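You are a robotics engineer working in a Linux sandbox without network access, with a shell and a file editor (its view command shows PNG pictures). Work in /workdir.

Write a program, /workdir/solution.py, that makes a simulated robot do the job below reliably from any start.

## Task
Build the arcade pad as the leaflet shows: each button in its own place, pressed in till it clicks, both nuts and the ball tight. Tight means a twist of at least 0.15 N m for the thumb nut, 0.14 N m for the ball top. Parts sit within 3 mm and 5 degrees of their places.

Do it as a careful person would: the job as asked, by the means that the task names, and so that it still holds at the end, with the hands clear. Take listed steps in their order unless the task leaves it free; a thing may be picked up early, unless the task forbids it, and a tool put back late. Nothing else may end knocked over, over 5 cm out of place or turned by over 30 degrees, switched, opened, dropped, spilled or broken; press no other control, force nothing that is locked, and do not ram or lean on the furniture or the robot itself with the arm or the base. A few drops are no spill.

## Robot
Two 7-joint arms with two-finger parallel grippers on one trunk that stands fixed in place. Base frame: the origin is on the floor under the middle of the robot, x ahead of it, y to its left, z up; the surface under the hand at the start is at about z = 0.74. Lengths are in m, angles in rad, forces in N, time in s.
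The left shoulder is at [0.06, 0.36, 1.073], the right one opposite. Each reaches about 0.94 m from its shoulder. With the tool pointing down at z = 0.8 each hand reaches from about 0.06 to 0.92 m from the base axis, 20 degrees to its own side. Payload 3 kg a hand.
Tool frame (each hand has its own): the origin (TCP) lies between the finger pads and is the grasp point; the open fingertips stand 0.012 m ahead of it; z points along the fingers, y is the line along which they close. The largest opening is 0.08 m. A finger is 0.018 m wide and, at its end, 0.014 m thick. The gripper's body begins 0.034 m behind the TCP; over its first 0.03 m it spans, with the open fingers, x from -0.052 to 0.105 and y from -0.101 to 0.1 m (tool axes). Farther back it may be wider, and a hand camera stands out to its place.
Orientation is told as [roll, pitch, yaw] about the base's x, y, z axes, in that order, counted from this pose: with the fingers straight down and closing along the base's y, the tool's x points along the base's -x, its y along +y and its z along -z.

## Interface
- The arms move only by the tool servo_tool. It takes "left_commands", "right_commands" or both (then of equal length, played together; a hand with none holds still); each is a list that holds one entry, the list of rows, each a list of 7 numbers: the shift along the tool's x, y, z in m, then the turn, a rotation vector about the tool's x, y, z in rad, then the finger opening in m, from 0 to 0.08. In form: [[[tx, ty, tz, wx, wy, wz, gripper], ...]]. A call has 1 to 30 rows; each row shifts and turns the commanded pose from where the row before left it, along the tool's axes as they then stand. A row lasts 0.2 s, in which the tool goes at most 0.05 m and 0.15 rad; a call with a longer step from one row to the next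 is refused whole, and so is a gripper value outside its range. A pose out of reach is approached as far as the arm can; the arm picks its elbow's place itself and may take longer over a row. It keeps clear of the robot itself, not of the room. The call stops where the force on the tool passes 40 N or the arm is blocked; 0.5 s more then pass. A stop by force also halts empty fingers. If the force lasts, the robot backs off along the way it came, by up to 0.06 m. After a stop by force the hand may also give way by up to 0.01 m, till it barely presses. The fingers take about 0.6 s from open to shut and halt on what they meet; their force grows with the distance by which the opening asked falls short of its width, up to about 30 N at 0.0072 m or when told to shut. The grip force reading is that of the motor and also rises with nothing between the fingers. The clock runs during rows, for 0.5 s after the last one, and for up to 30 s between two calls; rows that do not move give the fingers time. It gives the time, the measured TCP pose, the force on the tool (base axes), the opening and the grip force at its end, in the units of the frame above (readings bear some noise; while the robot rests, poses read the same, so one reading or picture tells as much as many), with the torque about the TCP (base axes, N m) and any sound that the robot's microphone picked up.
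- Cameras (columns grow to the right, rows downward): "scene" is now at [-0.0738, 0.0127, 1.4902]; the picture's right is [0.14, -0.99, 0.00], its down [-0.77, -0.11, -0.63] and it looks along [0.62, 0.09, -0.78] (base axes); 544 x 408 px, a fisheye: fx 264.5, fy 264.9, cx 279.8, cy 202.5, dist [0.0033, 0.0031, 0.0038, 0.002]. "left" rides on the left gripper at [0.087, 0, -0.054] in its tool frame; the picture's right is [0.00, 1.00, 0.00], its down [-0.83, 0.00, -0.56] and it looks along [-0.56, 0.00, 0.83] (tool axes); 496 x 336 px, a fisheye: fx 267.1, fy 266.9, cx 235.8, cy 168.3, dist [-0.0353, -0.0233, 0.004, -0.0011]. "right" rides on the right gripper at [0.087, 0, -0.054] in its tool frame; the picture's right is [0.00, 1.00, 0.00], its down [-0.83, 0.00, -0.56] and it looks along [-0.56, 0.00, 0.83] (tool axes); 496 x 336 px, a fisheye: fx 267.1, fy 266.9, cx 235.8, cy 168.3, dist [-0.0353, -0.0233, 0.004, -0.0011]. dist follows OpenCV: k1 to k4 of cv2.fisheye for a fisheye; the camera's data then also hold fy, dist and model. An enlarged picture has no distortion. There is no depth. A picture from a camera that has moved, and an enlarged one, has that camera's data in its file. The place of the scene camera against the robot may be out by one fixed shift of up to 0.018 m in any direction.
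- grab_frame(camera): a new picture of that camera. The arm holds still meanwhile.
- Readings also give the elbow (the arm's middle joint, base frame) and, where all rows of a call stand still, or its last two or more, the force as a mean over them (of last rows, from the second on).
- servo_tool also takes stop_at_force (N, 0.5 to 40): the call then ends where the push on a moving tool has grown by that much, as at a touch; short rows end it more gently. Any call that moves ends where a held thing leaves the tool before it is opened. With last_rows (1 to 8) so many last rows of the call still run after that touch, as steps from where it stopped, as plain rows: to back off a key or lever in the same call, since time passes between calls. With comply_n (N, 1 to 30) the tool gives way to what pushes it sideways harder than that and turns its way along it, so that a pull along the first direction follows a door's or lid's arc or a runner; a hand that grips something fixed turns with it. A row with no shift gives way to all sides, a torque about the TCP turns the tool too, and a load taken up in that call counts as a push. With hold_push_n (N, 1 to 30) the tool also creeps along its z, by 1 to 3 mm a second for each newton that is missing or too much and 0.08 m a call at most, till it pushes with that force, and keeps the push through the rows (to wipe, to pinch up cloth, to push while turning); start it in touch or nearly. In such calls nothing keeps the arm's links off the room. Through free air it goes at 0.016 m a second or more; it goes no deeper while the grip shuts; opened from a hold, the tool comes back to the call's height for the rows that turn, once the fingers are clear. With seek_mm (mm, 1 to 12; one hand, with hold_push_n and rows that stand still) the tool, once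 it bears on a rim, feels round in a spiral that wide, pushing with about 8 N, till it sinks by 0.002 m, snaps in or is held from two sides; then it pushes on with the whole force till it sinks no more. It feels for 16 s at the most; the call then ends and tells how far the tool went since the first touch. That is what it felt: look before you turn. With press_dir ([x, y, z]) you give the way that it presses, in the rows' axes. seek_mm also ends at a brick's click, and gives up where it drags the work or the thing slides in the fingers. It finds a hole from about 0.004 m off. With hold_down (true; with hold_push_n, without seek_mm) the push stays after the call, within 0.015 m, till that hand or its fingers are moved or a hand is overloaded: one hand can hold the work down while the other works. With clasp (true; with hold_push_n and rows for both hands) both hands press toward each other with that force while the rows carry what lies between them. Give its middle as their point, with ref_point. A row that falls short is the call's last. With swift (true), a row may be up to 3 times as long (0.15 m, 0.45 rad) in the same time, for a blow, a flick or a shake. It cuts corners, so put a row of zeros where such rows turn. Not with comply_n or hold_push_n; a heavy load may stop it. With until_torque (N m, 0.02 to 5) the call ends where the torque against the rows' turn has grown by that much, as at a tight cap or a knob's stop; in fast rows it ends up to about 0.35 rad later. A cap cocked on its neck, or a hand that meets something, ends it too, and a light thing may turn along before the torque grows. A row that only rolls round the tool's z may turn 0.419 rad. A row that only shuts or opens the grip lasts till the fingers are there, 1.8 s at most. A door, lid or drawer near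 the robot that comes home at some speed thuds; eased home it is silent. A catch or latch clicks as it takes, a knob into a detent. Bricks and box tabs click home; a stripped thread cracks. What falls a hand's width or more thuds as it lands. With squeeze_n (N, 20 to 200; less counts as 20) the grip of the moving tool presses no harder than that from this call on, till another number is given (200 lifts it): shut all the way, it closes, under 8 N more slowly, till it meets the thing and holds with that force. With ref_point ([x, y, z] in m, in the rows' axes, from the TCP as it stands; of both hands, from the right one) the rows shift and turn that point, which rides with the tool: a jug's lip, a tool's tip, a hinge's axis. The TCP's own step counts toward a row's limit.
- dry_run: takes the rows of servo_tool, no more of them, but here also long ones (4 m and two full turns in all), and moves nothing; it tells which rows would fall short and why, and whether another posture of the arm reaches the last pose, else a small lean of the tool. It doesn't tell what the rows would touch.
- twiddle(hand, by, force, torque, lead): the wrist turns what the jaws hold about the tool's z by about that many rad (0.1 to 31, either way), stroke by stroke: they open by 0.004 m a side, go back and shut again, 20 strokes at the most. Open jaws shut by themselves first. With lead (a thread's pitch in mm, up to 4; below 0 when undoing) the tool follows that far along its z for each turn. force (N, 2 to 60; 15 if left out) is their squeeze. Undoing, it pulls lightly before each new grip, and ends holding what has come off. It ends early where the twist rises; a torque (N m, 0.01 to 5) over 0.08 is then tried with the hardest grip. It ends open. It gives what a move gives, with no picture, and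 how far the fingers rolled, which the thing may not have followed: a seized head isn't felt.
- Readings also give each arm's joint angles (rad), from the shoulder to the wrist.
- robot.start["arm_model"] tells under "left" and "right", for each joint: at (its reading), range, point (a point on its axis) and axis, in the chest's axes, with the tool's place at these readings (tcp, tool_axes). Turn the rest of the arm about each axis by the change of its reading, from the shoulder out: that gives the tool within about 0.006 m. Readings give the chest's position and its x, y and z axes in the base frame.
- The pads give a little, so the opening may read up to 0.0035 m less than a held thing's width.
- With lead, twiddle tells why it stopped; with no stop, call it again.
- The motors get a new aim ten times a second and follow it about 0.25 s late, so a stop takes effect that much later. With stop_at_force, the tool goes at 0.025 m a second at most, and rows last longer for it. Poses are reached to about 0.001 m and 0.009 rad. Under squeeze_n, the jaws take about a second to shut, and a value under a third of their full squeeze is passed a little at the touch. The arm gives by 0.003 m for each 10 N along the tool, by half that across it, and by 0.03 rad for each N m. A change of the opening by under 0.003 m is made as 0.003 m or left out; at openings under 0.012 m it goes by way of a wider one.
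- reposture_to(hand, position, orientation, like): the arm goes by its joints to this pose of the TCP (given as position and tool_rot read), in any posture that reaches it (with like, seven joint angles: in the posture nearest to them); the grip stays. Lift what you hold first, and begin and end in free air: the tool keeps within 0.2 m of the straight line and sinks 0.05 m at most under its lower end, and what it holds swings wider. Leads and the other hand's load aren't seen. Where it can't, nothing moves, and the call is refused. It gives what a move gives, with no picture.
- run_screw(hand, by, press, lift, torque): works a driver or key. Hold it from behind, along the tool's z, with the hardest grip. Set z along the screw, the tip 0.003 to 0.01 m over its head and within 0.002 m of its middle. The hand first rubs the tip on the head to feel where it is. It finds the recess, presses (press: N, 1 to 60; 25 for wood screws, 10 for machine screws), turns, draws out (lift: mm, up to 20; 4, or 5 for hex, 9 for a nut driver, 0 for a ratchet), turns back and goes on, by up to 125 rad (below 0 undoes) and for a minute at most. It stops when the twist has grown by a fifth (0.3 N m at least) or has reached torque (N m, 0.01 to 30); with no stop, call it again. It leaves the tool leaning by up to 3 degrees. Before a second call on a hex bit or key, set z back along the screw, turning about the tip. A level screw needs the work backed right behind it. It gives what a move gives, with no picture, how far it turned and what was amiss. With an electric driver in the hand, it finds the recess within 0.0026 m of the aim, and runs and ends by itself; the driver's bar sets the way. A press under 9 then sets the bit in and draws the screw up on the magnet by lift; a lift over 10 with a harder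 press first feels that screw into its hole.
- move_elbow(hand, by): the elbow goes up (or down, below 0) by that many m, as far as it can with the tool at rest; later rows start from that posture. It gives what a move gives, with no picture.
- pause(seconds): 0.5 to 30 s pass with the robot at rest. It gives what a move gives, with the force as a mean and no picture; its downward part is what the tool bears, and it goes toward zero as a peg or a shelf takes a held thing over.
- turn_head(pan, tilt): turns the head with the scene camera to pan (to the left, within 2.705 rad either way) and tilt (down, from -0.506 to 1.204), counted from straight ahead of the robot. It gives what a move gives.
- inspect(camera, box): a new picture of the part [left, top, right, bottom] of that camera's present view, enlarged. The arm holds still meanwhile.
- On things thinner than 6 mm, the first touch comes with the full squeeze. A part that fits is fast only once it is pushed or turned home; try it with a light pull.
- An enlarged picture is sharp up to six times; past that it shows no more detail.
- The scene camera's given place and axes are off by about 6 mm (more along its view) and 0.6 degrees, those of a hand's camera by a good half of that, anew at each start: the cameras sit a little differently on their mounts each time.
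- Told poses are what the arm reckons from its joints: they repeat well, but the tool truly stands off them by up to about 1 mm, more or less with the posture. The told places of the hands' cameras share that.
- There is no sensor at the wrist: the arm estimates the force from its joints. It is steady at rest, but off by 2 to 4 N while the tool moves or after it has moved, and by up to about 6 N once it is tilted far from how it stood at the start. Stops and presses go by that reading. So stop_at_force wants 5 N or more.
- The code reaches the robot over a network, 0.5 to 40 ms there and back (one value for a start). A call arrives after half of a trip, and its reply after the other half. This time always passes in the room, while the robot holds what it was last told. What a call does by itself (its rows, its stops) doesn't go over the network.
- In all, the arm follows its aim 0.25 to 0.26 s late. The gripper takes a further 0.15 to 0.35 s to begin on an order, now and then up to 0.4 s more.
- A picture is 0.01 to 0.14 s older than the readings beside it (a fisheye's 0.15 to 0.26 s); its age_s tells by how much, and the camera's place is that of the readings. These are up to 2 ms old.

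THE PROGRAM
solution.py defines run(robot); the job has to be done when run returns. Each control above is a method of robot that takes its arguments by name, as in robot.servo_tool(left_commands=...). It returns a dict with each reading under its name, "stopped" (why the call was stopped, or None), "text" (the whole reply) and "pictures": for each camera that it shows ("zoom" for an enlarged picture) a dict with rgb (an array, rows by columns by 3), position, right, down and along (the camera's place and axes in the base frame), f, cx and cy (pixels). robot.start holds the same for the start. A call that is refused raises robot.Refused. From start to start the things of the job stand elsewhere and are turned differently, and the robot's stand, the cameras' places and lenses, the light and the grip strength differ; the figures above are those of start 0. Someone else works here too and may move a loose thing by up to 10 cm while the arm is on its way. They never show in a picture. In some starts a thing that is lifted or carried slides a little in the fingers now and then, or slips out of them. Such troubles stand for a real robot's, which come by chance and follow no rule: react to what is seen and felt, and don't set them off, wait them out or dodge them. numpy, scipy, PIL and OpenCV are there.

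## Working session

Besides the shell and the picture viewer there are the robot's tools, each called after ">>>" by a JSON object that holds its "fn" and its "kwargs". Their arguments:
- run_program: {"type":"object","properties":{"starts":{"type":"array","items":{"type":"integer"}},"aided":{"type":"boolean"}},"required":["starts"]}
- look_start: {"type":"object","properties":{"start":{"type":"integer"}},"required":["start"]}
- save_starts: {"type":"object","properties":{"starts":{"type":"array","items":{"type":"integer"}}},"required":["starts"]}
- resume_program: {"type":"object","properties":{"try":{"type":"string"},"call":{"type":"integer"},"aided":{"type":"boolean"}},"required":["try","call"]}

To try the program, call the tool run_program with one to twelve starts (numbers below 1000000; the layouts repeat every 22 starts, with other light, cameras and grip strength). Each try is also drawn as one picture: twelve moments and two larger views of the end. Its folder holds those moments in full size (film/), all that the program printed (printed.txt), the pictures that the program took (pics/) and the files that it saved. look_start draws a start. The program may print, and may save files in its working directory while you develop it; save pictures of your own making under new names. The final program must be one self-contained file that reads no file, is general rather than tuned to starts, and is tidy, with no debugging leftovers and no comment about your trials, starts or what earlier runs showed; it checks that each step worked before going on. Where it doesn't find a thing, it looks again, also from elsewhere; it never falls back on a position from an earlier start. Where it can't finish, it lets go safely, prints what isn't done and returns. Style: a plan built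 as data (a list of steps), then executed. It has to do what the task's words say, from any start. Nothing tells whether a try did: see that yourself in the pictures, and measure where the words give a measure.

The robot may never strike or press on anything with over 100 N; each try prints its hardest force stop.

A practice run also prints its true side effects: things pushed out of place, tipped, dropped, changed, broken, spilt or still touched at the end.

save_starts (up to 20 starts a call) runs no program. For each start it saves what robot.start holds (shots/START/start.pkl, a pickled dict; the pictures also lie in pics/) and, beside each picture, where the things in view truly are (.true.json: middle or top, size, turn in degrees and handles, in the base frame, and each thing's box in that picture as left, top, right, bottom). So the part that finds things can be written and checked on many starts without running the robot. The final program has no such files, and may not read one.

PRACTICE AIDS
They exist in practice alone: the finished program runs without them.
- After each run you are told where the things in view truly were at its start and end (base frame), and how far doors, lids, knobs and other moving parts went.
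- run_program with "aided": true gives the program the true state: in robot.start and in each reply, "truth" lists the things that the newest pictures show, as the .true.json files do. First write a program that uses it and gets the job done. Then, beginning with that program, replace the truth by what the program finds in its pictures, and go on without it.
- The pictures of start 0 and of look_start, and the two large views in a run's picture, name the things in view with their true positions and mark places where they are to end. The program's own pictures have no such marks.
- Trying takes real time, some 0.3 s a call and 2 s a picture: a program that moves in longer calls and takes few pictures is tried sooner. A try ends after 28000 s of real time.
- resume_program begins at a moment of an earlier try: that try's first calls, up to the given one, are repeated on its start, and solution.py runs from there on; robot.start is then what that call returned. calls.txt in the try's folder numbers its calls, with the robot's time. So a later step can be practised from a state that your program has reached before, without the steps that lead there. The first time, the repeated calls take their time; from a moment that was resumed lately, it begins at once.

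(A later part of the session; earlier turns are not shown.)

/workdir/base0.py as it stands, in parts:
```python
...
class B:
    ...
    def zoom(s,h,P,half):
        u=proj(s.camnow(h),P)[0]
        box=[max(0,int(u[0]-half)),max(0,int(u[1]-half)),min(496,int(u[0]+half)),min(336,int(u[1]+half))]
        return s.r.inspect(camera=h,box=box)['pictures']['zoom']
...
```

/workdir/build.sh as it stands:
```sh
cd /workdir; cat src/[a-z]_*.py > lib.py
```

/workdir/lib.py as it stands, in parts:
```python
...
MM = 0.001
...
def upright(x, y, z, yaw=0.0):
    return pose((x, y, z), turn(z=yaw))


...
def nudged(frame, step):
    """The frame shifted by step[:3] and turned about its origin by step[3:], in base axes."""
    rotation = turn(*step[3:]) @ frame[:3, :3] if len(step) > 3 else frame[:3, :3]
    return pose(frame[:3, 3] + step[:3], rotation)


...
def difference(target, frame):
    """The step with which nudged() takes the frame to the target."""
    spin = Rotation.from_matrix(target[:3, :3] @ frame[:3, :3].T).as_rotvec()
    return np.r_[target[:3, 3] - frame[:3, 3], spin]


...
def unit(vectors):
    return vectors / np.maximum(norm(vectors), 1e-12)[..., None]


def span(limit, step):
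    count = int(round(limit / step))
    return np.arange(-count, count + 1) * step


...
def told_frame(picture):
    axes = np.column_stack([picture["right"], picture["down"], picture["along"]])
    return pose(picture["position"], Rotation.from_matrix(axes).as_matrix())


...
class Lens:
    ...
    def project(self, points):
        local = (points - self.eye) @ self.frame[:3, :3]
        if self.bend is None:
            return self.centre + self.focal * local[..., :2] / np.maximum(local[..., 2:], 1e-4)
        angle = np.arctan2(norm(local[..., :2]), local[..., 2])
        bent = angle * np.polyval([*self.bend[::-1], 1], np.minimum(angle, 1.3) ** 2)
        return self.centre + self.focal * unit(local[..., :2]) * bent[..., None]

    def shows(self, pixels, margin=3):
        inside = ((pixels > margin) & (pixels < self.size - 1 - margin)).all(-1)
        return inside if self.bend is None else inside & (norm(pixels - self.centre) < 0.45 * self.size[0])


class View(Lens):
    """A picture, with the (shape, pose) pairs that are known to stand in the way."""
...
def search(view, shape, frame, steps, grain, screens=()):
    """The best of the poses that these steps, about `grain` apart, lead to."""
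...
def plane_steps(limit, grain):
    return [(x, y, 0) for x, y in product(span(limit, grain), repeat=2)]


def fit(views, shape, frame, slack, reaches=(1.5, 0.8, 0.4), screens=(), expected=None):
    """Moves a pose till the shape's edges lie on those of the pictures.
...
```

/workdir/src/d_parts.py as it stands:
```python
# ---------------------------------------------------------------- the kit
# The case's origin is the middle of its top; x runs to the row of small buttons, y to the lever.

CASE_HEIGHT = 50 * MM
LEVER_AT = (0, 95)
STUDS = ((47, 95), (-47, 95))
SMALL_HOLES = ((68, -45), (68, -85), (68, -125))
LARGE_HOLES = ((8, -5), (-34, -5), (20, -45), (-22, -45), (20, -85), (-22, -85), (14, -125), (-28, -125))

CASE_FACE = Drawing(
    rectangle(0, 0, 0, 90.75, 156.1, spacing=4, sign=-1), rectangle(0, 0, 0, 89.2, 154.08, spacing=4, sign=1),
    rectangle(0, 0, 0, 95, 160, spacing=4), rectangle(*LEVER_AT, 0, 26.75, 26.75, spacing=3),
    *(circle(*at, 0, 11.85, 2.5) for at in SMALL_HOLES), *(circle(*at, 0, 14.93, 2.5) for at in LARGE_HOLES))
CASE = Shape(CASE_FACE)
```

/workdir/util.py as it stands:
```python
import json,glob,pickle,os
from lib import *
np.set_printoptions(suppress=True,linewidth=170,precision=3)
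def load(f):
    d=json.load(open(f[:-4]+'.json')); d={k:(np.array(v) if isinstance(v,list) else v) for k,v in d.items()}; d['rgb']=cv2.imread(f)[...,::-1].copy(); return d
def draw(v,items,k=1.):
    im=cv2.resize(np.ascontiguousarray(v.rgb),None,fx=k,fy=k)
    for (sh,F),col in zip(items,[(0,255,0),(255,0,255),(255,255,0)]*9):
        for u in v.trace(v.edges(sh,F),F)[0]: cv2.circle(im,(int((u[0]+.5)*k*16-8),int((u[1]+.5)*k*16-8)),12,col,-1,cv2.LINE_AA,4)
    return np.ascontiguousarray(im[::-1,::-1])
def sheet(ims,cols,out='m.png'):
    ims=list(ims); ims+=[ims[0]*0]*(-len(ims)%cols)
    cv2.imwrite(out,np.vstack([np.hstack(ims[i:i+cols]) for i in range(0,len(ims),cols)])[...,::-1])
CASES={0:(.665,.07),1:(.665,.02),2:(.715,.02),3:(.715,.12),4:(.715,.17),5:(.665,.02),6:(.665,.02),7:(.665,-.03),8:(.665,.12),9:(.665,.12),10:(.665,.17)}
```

```bash
cd /workdir && sed -i 's/CASE_HEIGHT = 50 \* MM/CASE_HEIGHT = 51.5 * MM/' src/d_parts.py && sh build.sh && ls runs/008_start0/pics | head -60 | tr '\n' ' ' && cat > t5.py <<'E'
from util import *
import time
ims=[]
def sight(v,c):
    out=[]
    for d in span(12*MM,3*MM):
        F=nudged(c,unit(c[:3,3]-v.eye)*d)
        steps=[(*s,0,0,y) for s in plane_steps(12*MM,1.5*MM) for y in span(.016,.008)]
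        F=search(v,CASE,F,steps,1.5*MM)
        out.append(fit([v],CASE,F,(0.01, 0.01, 0.01, 0.02, 0.02, 0.03), (3, 2, 1.2, 0.8)))
    return max(out,key=lambda f:f.support),[round(o.support,2) for o in out]
for i in (2,3,9,5):
    fs=sorted(glob.glob(f'runs/008_start{i}/pics/*zoom.png'))
    for f in fs[:5]+fs[9:14]:
        p=load(f); v=View(p,told_frame(p)); c=upright(*CASES[i],.791); t=time.time()
        r,s=sight(v,c)
        print(i,difference(r.frame,c)*1000,round(r.support,2),r.count,np.array(s),round(time.time()-t,1))
E
python t5.py
```

```text
000_left.json 000_left.png 000_right.json 000_right.png 000_scene.json 000_scene.png 004_zoom.json 004_zoom.png 006_zoom.json 006_zoom.png 008_zoom.json 008_zoom.png 011_zoom.json 011_zoom.png 014_zoom.json 014_zoom.png 016_zoom.json 016_zoom.png 019_zoom.json 019_zoom.png 021_zoom.json 021_zoom.png 024_zoom.json 024_zoom.png 028_zoom.json 028_zoom.png 030_zoom.json 030_zoom.png 032_zoom.json 032_zoom.png 035_zoom.json 035_zoom.png 038_zoom.json 038_zoom.png 040_zoom.json 040_zoom.png 043_zoom.json 043_zoom.png 045_zoom.json 045_zoom.png 048_zoom.json 048_zoom.png 050_zoom.json 050_zoom.png 2 [ 2.669  0.788  2.055  2.604  0.729 -2.226] 0.99 1205 [0.41 0.99 0.99 0.99 0.99 0.85 0.63 0.48 0.43] 1.0
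2 [ 2.637  1.429  1.197  1.546  0.763 -2.36 ] 0.94 1212 [0.42 0.94 0.94 0.94 0.94 0.94 0.69 0.45 0.31] 0.9
2 [ 2.093  0.707  2.521  0.899  1.781 -1.368] 0.92 1180 [0.68 0.92 0.92 0.92 0.92 0.71 0.67 0.39 0.39] 1.1
2 [ 1.96  -1.629  1.376  0.276 -0.692 -2.251] 0.99 1147 [0.44 0.52 0.98 0.98 0.98 0.99 0.57 0.48 0.39] 1.0
2 [-0.719  2.554  1.377 -1.146  4.499 -2.98 ] 0.92 1212 [0.43 0.66 0.92 0.92 0.92 0.92 0.59 0.44 0.35] 0.9
2 [ 6.346  0.579  1.458  2.937 -9.074  3.142] 0.86 1208 [0.36 0.59 0.86 0.86 0.84 0.7  0.53 0.38 0.27] 0.9
2 [ 6.309  0.029 -1.062  2.418 -4.802  0.664] 0.9 1212 [0.33 0.41 0.84 0.9  0.9  0.9  0.89 0.29 0.32] 0.9
2 [ 5.872  0.501  2.76  -1.242 -1.975  2.826] 0.76 1180 [0.56 0.75 0.75 0.76 0.6  0.56 0.32 0.29 0.33] 1.0
2 [ 3.802 -4.577 -0.009 -5.819 -2.678  0.613] 0.89 1212 [0.37 0.41 0.89 0.87 0.87 0.87 0.53 0.38 0.28] 0.9
2 [-0.68   6.337  0.207  5.939  9.104  0.05 ] 0.89 1123 [0.3  0.39 0.89 0.88 0.88 0.88 0.65 0.46 0.42] 1.0
3 [ 2.484 -0.321 -4.627 -2.835 -1.302  2.113] 0.97 1191 [0.38 0.33 0.41 0.44 0.97 0.96 0.96 0.97 0.83] 1.1
3 [ 1.333  0.34  -5.513 -3.223 -2.551  0.855] 0.95 1212 [0.2  0.29 0.46 0.46 0.89 0.95 0.94 0.94 0.82] 0.9
3 [ 3.633  0.06  -3.459 -4.063 -2.389 -0.376] 0.92 1181 [0.33 0.4  0.63 0.64 0.91 0.92 0.91 0.92 0.76] 1.0
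3 [ 1.599 -2.033 -4.851 -5.539  0.798  0.834] 0.99 1147 [0.25 0.28 0.4  0.51 0.58 0.98 0.99 0.99 0.62] 1.0
3 [-1.346  1.417 -4.979 -0.668  1.422  1.118] 0.91 1212 [0.28 0.28 0.23 0.49 0.91 0.91 0.91 0.91 0.6 ] 0.9
3 [-1.84  -6.026  6.603  1.305 -6.498 -1.969] 0.97 1203 [0.97 0.97 0.97 0.8  0.56 0.43 0.3  0.26 0.27] 0.9
3 [ 0.82  -6.105  6.569 -1.764 -6.822 -2.506] 0.92 1212 [0.92 0.92 0.92 0.66 0.53 0.41 0.31 0.31 0.28] 0.9
3 [-3.431 -5.76   5.83   0.469 -5.082 -1.247] 0.88 1171 [0.88 0.88 0.88 0.65 0.42 0.3  0.35 0.28 0.24] 1.0
3 [-4.996 -2.933  6.823 -6.618 -3.197 -2.267] 0.98 1212 [0.98 0.98 0.98 0.62 0.47 0.31 0.32 0.46 0.48] 1.0
3 [ 5.186 -0.967  6.348  3.36   3.26  -2.759] 0.89 1059 [0.66 0.88 0.89 0.88 0.63 0.4  0.26 0.42 0.2 ] 1.0
9 [ 1.262 -3.514  1.874 -5.052 -8.017  4.022] 0.87 1202 [0.37 0.63 0.85 0.87 0.81 0.69 0.59 0.28 0.36] 1.0
9 [ 1.909 -3.838  1.385 -1.835 -7.875  4.573] 0.92 1212 [0.38 0.47 0.89 0.91 0.92 0.7  0.62 0.33 0.24] 1.0
9 [ 0.018 -3.23   2.006 -7.018 -6.259  2.662] 0.84 1176 [0.59 0.63 0.84 0.83 0.82 0.7  0.41 0.3  0.34] 1.0
9 [-1.783 -2.968  1.427 -6.272  1.795  5.163] 0.95 1132 [0.46 0.46 0.9  0.9  0.89 0.95 0.29 0.33 0.31] 1.0
9 [ 3.644  0.445  1.9    6.522 -4.91   3.218] 0.85 1212 [0.25 0.84 0.83 0.85 0.85 0.64 0.3  0.44 0.37] 0.9
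9 [-7.581 -1.262  8.408  6.48  -2.268  1.6  ] 0.99 1203 [0.97 0.97 0.99 0.57 0.33 0.32 0.3  0.26 0.29] 1.0
9 [-1.953 -1.112 10.934  7.389 -2.125 -1.477] 0.89 1212 [0.89 0.89 0.57 0.48 0.43 0.28 0.25 0.39 0.31] 1.0
9 [-9.998 -1.03   5.624  4.979  0.193  3.423] 0.93 1180 [0.91 0.91 0.93 0.68 0.7  0.44 0.31 0.33 0.29] 1.0
9 [-3.885  4.334  9.687  2.566 -4.638  1.027] 0.99 1212 [0.99 0.99 0.65 0.54 0.49 0.33 0.24 0.32 0.33] 0.9
9 [ 0.461 -7.077  9.003  0.707  4.171 -0.247] 0.94 1015 [0.94 0.94 0.94 0.41 0.44 0.32 0.32 0.35 0.21] 0.9
5 [ 0.272 -1.918  6.107  5.363  1.096 -4.258] 0.99 1195 [0.99 0.99 0.99 0.99 0.72 0.43 0.4  0.36 0.26] 1.0
5 [ 2.423 -1.531  5.712  3.033  0.2   -5.749] 0.96 1212 [0.96 0.96 0.96 0.96 0.67 0.33 0.43 0.33 0.32] 0.9
5 [-1.412 -1.901  5.982  5.175  2.483 -3.132] 0.92 1176 [0.92 0.92 0.92 0.72 0.69 0.41 0.39 0.33 0.28] 1.1
5 [-0.935 -2.406  6.143  3.014 -1.719 -4.963] 0.99 1129 [0.99 0.99 0.99 0.99 0.52 0.48 0.4  0.31 0.22] 1.0
5 [ 1.413  1.189  5.784 -1.967  5.663 -5.592] 0.94 1212 [0.93 0.93 0.94 0.94 0.62 0.41 0.43 0.44 0.44] 0.9
5 [ 5.905 -2.402 -6.853  5.567 -3.566 -4.973] 0.99 1209 [0.37 0.31 0.29 0.44 0.63 0.99 0.99 0.99 0.99] 0.9
5 [ 2.459 -2.396 -9.309  2.708 -4.265 -6.112] 0.91 1212 [0.21 0.23 0.27 0.32 0.28 0.53 0.9  0.9  0.91] 0.9
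5 [ 7.071 -2.361 -4.781  6.289 -1.758 -3.358] 0.92 1186 [0.28 0.31 0.37 0.59 0.67 0.92 0.92 0.92 0.92] 1.0
5 [ 0.39  -5.723 -7.706 -1.106 -3.573 -6.299] 0.97 1212 [0.2  0.25 0.23 0.44 0.53 0.96 0.97 0.97 0.97] 0.9
5 [ 1.222  6.043 -7.679  4.478  8.19  -6.091] 0.92 1124 [0.24 0.38 0.24 0.28 0.44 0.92 0.92 0.92 0.92] 1.0
```

```bash
cd /workdir && cat > t6.py <<'E'
from util import *
import sys
A=pickle.load(open(f'runs/008_start{sys.argv[1]}/data.pkl','rb'))
sheet([d['pic']['rgb'][::-1,::-1] for d in A['data']],3)
print([d['pic']['f'] for d in A['data']])
E
python t6.py 4; python -c "
import json;d=json.load(open('/workdir/shots/4/pics/000_scene.true.json'));print(json.dumps(d)[:1500])"
```

```text
[np.float64(258.0), np.float64(259.0), np.float64(259.0), np.float64(259.6), np.float64(259.0), np.float64(259.0), np.float64(259.6), np.float64(259.0), np.float64(267.2)]
{"time_s": 0.0, "things": [{"name": "lever unit", "centre": [0.543, 0.254, 0.774], "size": [0.052, 0.052, 0.069], "yaw": -6.0, "tilt": 0, "foot_top_z": [0.74, 0.809], "box": [157, 212, 174, 231]}, {"name": "lever plate", "centre": [0.774, 0.405, 0.756], "size": [0.056, 0.124, 0.005], "yaw": -100.0, "tilt": 0, "foot_top_z": [0.754, 0.759], "box": [124, 173, 143, 197]}, {"name": "shaft sleeve", "centre": [0.779, 0.502, 0.759], "size": [0.014, 0.014, 0.038], "yaw": 106.0, "tilt": 0, "foot_top_z": [0.74, 0.778]}, {"name": "dust washer", "centre": [0.692, 0.563, 0.761], "size": [0.038, 0.038, 0.003], "yaw": -87.0, "tilt": 0, "foot_top_z": [0.76, 0.763], "box": [95, 202, 103, 210]}, {"name": "thumb nut", "centre": [0.556, 0.102, 0.748], "size": [0.021, 0.021, 0.016], "yaw": -93.0, "tilt": 0, "foot_top_z": [0.74, 0.756]}, {"name": "thumb nut", "centre": [0.872, 0.481, 0.748], "size": [0.021, 0.021, 0.016], "yaw":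 -102.0, "tilt": 0, "foot_top_z": [0.74, 0.756]}, {"name": "ball top", "centre": [0.866, 0.274, 0.756], "size": [0.035, 0.035, 0.033], "yaw": 4.0, "tilt": 0, "foot_top_z": [0.74, 0.773]}, {"name": "large red pushbutton", "centre": [0.676, -0.043, 0.755], "size": [0.033, 0.033, 0.03], "yaw": -12.0, "tilt": 0, "foot_top_z": [0.74, 0.771], "box": [234, 176, 243, 185]}, {"name": "large red pushbutton", "centre": [0.583, 0.002, 0.755], "size": [0.033, 0.033, 0.03], "yaw": 110.0, "tilt": 0, "foot_top_z": [0.74, 0.771], "box": [226, 195, 236, 205]}, {"name": "large yellow pushbutto
```

View /workdir/m.png

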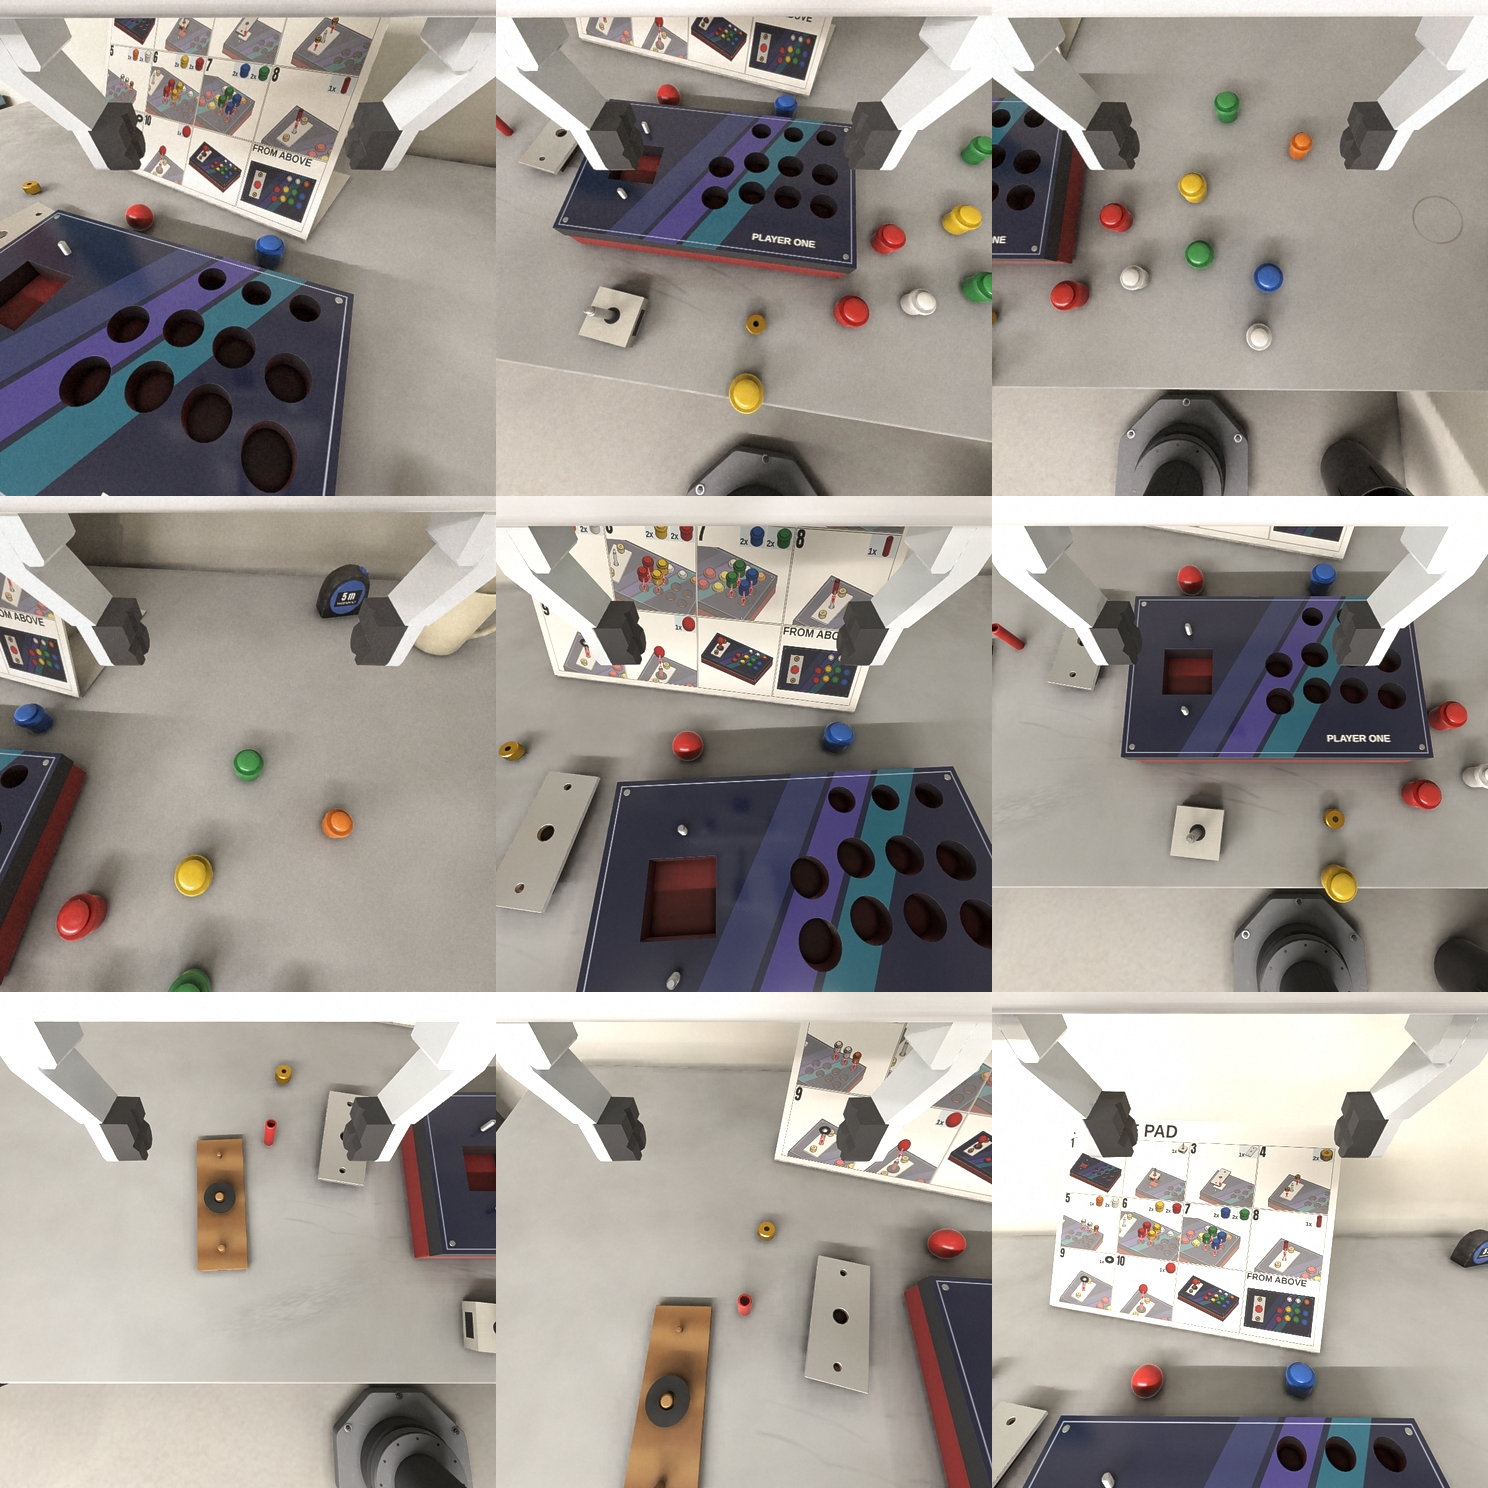

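```bash
cd /workdir && cat > t6.py <<'E'
from util import *
ims=[]
for i in (0,1,2,3,4,5,6,7,8,10):
    A=pickle.load(open(f'runs/008_start{i}/data.pkl','rb'))
    im=A['data'][0]['pic']['rgb'][::-1,::-1]
    ims.append(cv2.resize(im[80:290,170:400].copy(),None,fx=1.4,fy=1.4,interpolation=cv2.INTER_CUBIC))
sheet(ims,5)
E
python t6.py
```

```text
(no output)
```

View /workdir/m.png

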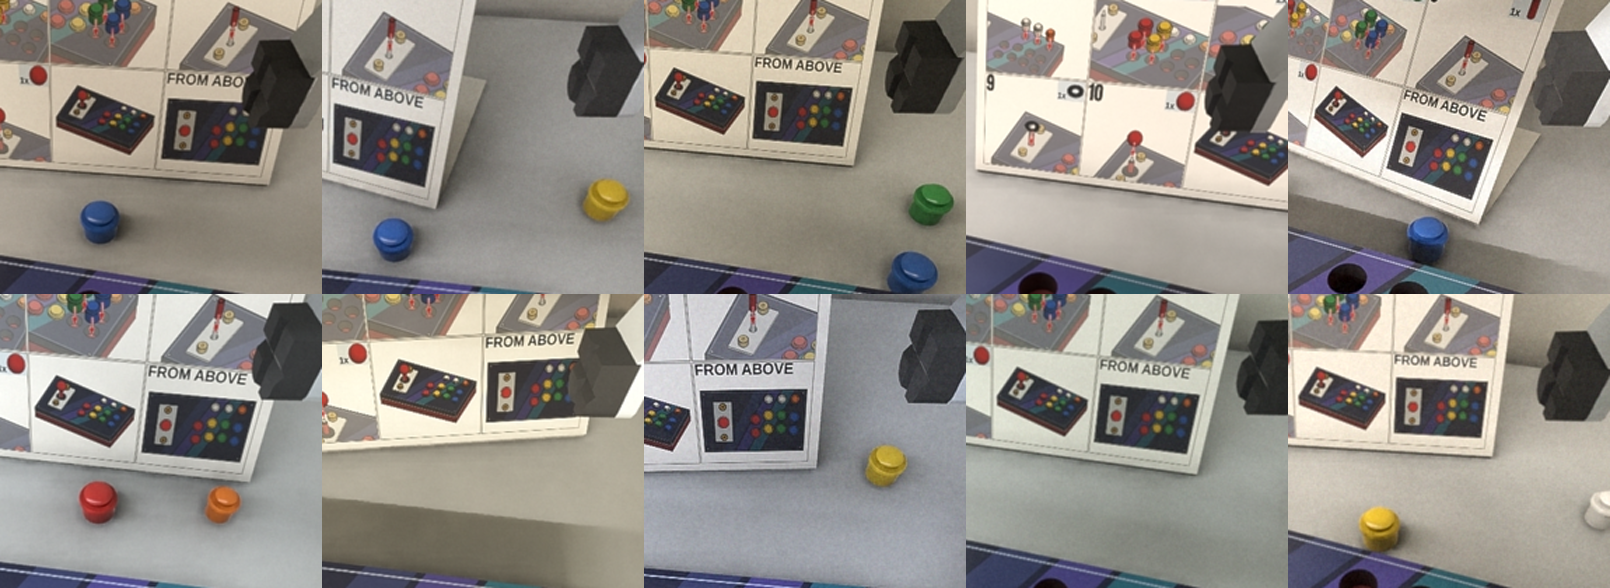

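```bash
cd /workdir && cat > t6.py <<'E'
from util import *
T={}
for i in range(11):
    seen={}
    for c in ('scene','left','right'):
        for t in json.load(open(f'shots/{i}/pics/000_{c}.true.json'))['things']: seen[(t['name'],tuple(t['centre']))]=t
    T[i]=list(seen.values())
    print(i,len(seen),[(t['name'],t['yaw']) for t in T[i] if 'lever' in t['name']])
pickle.dump(T,open('truth.pkl','wb'))
ims=[]
for i in (0,1,2,3,4,5,6,7,8,10):
    A=pickle.load(open(f'runs/008_start{i}/data.pkl','rb'))
    P=np.array([t['centre'] for t in T[i] if t['name']=='lever unit'][0])-(0,0,.02); n=0
    for d in A['data']:
        v=View(d['pic'],d['frame']); u=v.project(P)
        if v.shows(u,45) and n<3:
            x,y=u.astype(int); ims.append(cv2.resize(v.rgb[y-45:y+45,x-45:x+45][::-1,::-1].copy(),None,fx=2,fy=2,interpolation=cv2.INTER_CUBIC)); n+=1
sheet(ims,8)
E
python t6.py
```

```text
0 16 [('lever unit', 23.0), ('lever plate', -103.0)]
1 16 [('lever unit', 33.0), ('lever plate', -77.0)]
2 16 [('lever unit', 18.0), ('lever plate', -112.0)]
3 16 [('lever unit', 179.0), ('lever plate', -80.0)]
4 16 [('lever unit', -6.0), ('lever plate', -100.0)]
5 16 [('lever unit', -20.0), ('lever plate', -68.0)]
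6 16 [('lever unit', 123.0), ('lever plate', -70.0)]
7 16 [('lever unit', -41.0), ('lever plate', -86.0)]
8 16 [('lever unit', 79.0), ('lever plate', -101.0)]
9 16 [('lever unit', -22.0), ('lever plate', -101.0)]
10 16 [('lever unit', -60.0), ('lever plate', -93.0)]
```

View /workdir/m.png

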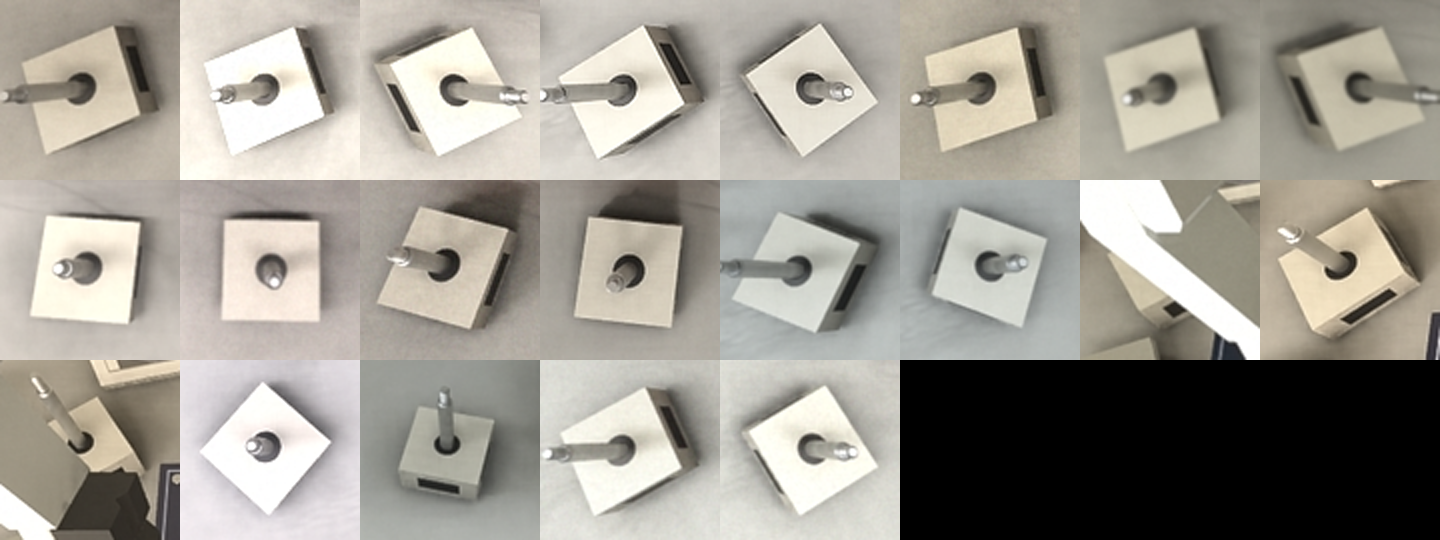

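```bash
cd /workdir && cat > t6.py <<'E'
from util import *
A=pickle.load(open(f'runs/008_start5/data.pkl','rb'))
ims=[cv2.resize(A['data'][k]['pic']['rgb'][::-1,::-1].copy(),None,fx=1.6,fy=1.6,interpolation=cv2.INTER_CUBIC) for k in (4,8)]
sheet(ims,2)
E
python t6.py
```

```text
(no output)
```

View /workdir/m.png

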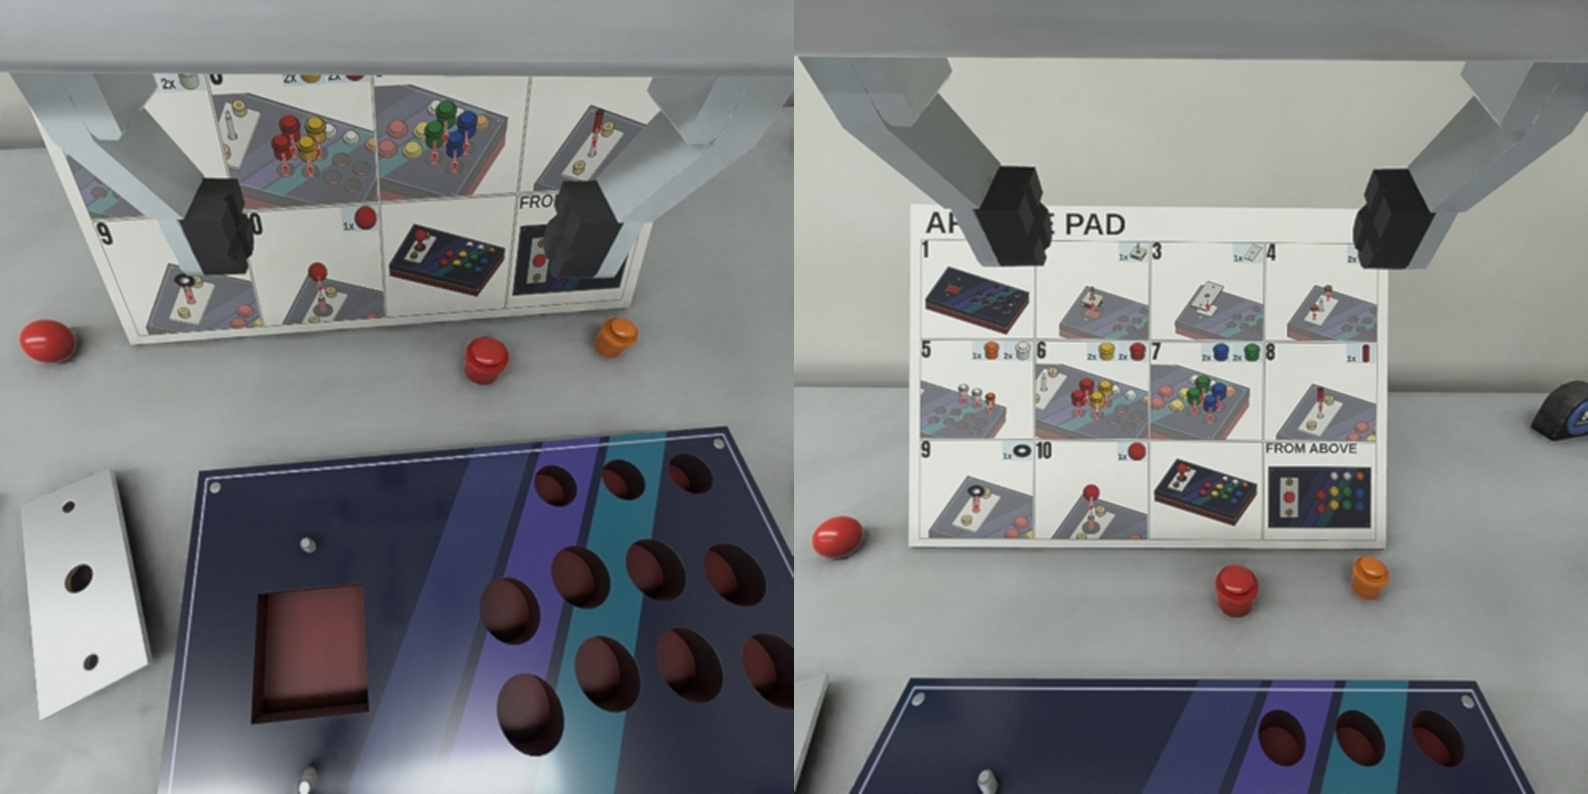

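```bash
cd /workdir && cat > t6.py <<'E'
from util import *
A=pickle.load(open(f'runs/008_start5/data.pkl','rb'))
V=[View(A['data'][k]['pic'],A['data'][k]['frame']) for k in (4,8)]
def ray(v,x,y):
    u=495-(np.array([x,y])+.5)/1.6+.5
    return v.frame[:3,:3]@unit(np.r_[(u-v.centre)/v.focal,1])
def tri(a,b):
    M=np.zeros((3,3));t=np.zeros(3)
    for v,d in ((V[0],ray(V[0],*a)),(V[1],ray(V[1],b[0]-794,b[1]))):
        Q=np.eye(3)-np.outer(d,d); M+=Q; t+=Q@v.eye
    return np.linalg.solve(M,t)
P=[tri(*p) for p in [((131,343),(910,546)),((631,307),(1386,547)),((516,294),(1268,527)),((519,226),(1268,467)),((383,202),(1150,440)),((517,194),(1264,441)),((374,76),(1150,342))]]
print(np.array(P)*1000)
P=np.array(P); n=np.linalg.svd(P-P.mean(0))[2][2]; print(n,np.degrees(np.arcsin(n[2])))
o=(P[0]+P[1])/2; ey=unit(P[0]-P[1]); ez=np.cross(n,ey); ez*=np.sign(ez[2])
for x,y in [(910,546),(1386,547),(911,205),(1268,467),(1371,467),(1371,528),(1268,527),(1150,440),(1264,441),(1035,440),(920,440),(1377,441),(1150,340),(1150,241),(1150,539)]:
    d=ray(V[1],x-794,y); Q=V[1].eye+d*((o-V[1].eye)@n)/(d@n); print((x,y),np.array([(Q-o)@ey,(Q-o)@ez])*1000)
E
python t6.py
```

```text
[[ 915.54   296.076  708.456]
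 [ 892.243 -152.659  743.912]
 [ 893.492  -45.35   767.374]
 [ 933.122  -47.631  800.583]
 [ 931.059   58.226  830.414]
 [ 946.458  -43.96   819.337]
 [ 962.032   59.553  901.368]]
[ 0.934 -0.065 -0.351] -20.527142053568745
(910, 546) [223.555   1.196]
(1386, 547) [-226.294   -1.188]
(911, 205) [174.247 312.378]
(1268, 467) [-122.243   75.643]
(1371, 467) [-211.176   74.136]
(1371, 528) [-212.69    17.169]
(1268, 527) [-121.577   18.722]
(1150, 440) [-18.121 102.619]
(1264, 441) [-119.045   99.546]
(1035, 440) [ 87.54  104.887]
(920, 440) [197.28  107.242]
(1377, 441) [-215.593   97.49 ]
(1150, 340) [-23.193 191.329]
(1150, 241) [-27.844 272.647]
(1150, 539) [-12.68   7.48]
```

```bash
cd /workdir && cat >> t6.py <<'E'
print('---')
def on(v,x,y,z):
    d=ray(v,x,y); return v.eye+d*(z-v.eye[2])/d[2]
for z in (.74,.745):
    print(on(V[0],131,343,z),on(V[0],631,307,z),on(V[1],910-794,546,z),on(V[1],1386-794,547,z))
a,b=on(V[1],910-794,546,.743),on(V[1],1386-794,547,.743); o=(a+b)/2; ey=unit(a-b); n=-V[1].frame[:3,2]; print(n); n=unit(n-ey*(n@ey)); ez=np.cross(n,ey); ez*=np.sign(ez[2])
for x,y in [(910,546),(1386,547),(911,205),(1268,467),(1371,467),(1371,528),(1268,527),(1150,440),(1264,441),(1035,440),(920,440),(1377,441),(1150,340),(1150,241),(1150,539)]:
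    d=ray(V[1],x-794,y); Q=V[1].eye+d*((o-V[1].eye)@n)/(d@n); print((x,y),np.array([(Q-o)@ey,(Q-o)@ez])*1000)
for x,y in [(131,343),(631,307),(516,294),(519,226),(383,202),(517,194)]:
    d=ray(V[0],x,y); Q=V[0].eye+d*((o-V[0].eye)@n)/(d@n); print((x,y),np.array([(Q-o)@ey,(Q-o)@ez])*1000)
E
python t6.py | sed -n '/---/,$p'
```

```text
---
[0.892 0.274 0.74 ] [ 0.895 -0.156  0.74 ] [0.889 0.271 0.74 ] [ 0.896 -0.155  0.74 ]
[0.888 0.27  0.745] [ 0.891 -0.152  0.745] [0.885 0.267 0.745] [ 0.892 -0.152  0.745]
[-0.865  0.001  0.502]
(910, 546) [211.083  -0.   ]
(1386, 547) [-211.083    0.   ]
(911, 205) [212.398 300.411]
(1268, 467) [-104.637   71.112]
(1371, 467) [-197.042   71.554]
(1371, 528) [-197.446   16.973]
(1268, 527) [-105.031   17.612]
(1150, 440) [ 0.613 94.588]
(1264, 441) [-100.89    94.274]
(1035, 440) [102.214  94.009]
(920, 440) [203.033  93.434]
(1377, 441) [-202.273   94.848]
(1150, 340) [  1.265 183.394]
(1150, 241) [  1.911 271.308]
(1150, 539) [-0.032  6.665]
(131, 343) [212.468   2.579]
(631, 307) [-211.351   -0.423]
(516, 294) [-107.437   19.207]
(519, 226) [-103.487   72.764]
(383, 202) [-0.749 95.701]
(517, 194) [-99.286  95.12 ]
```

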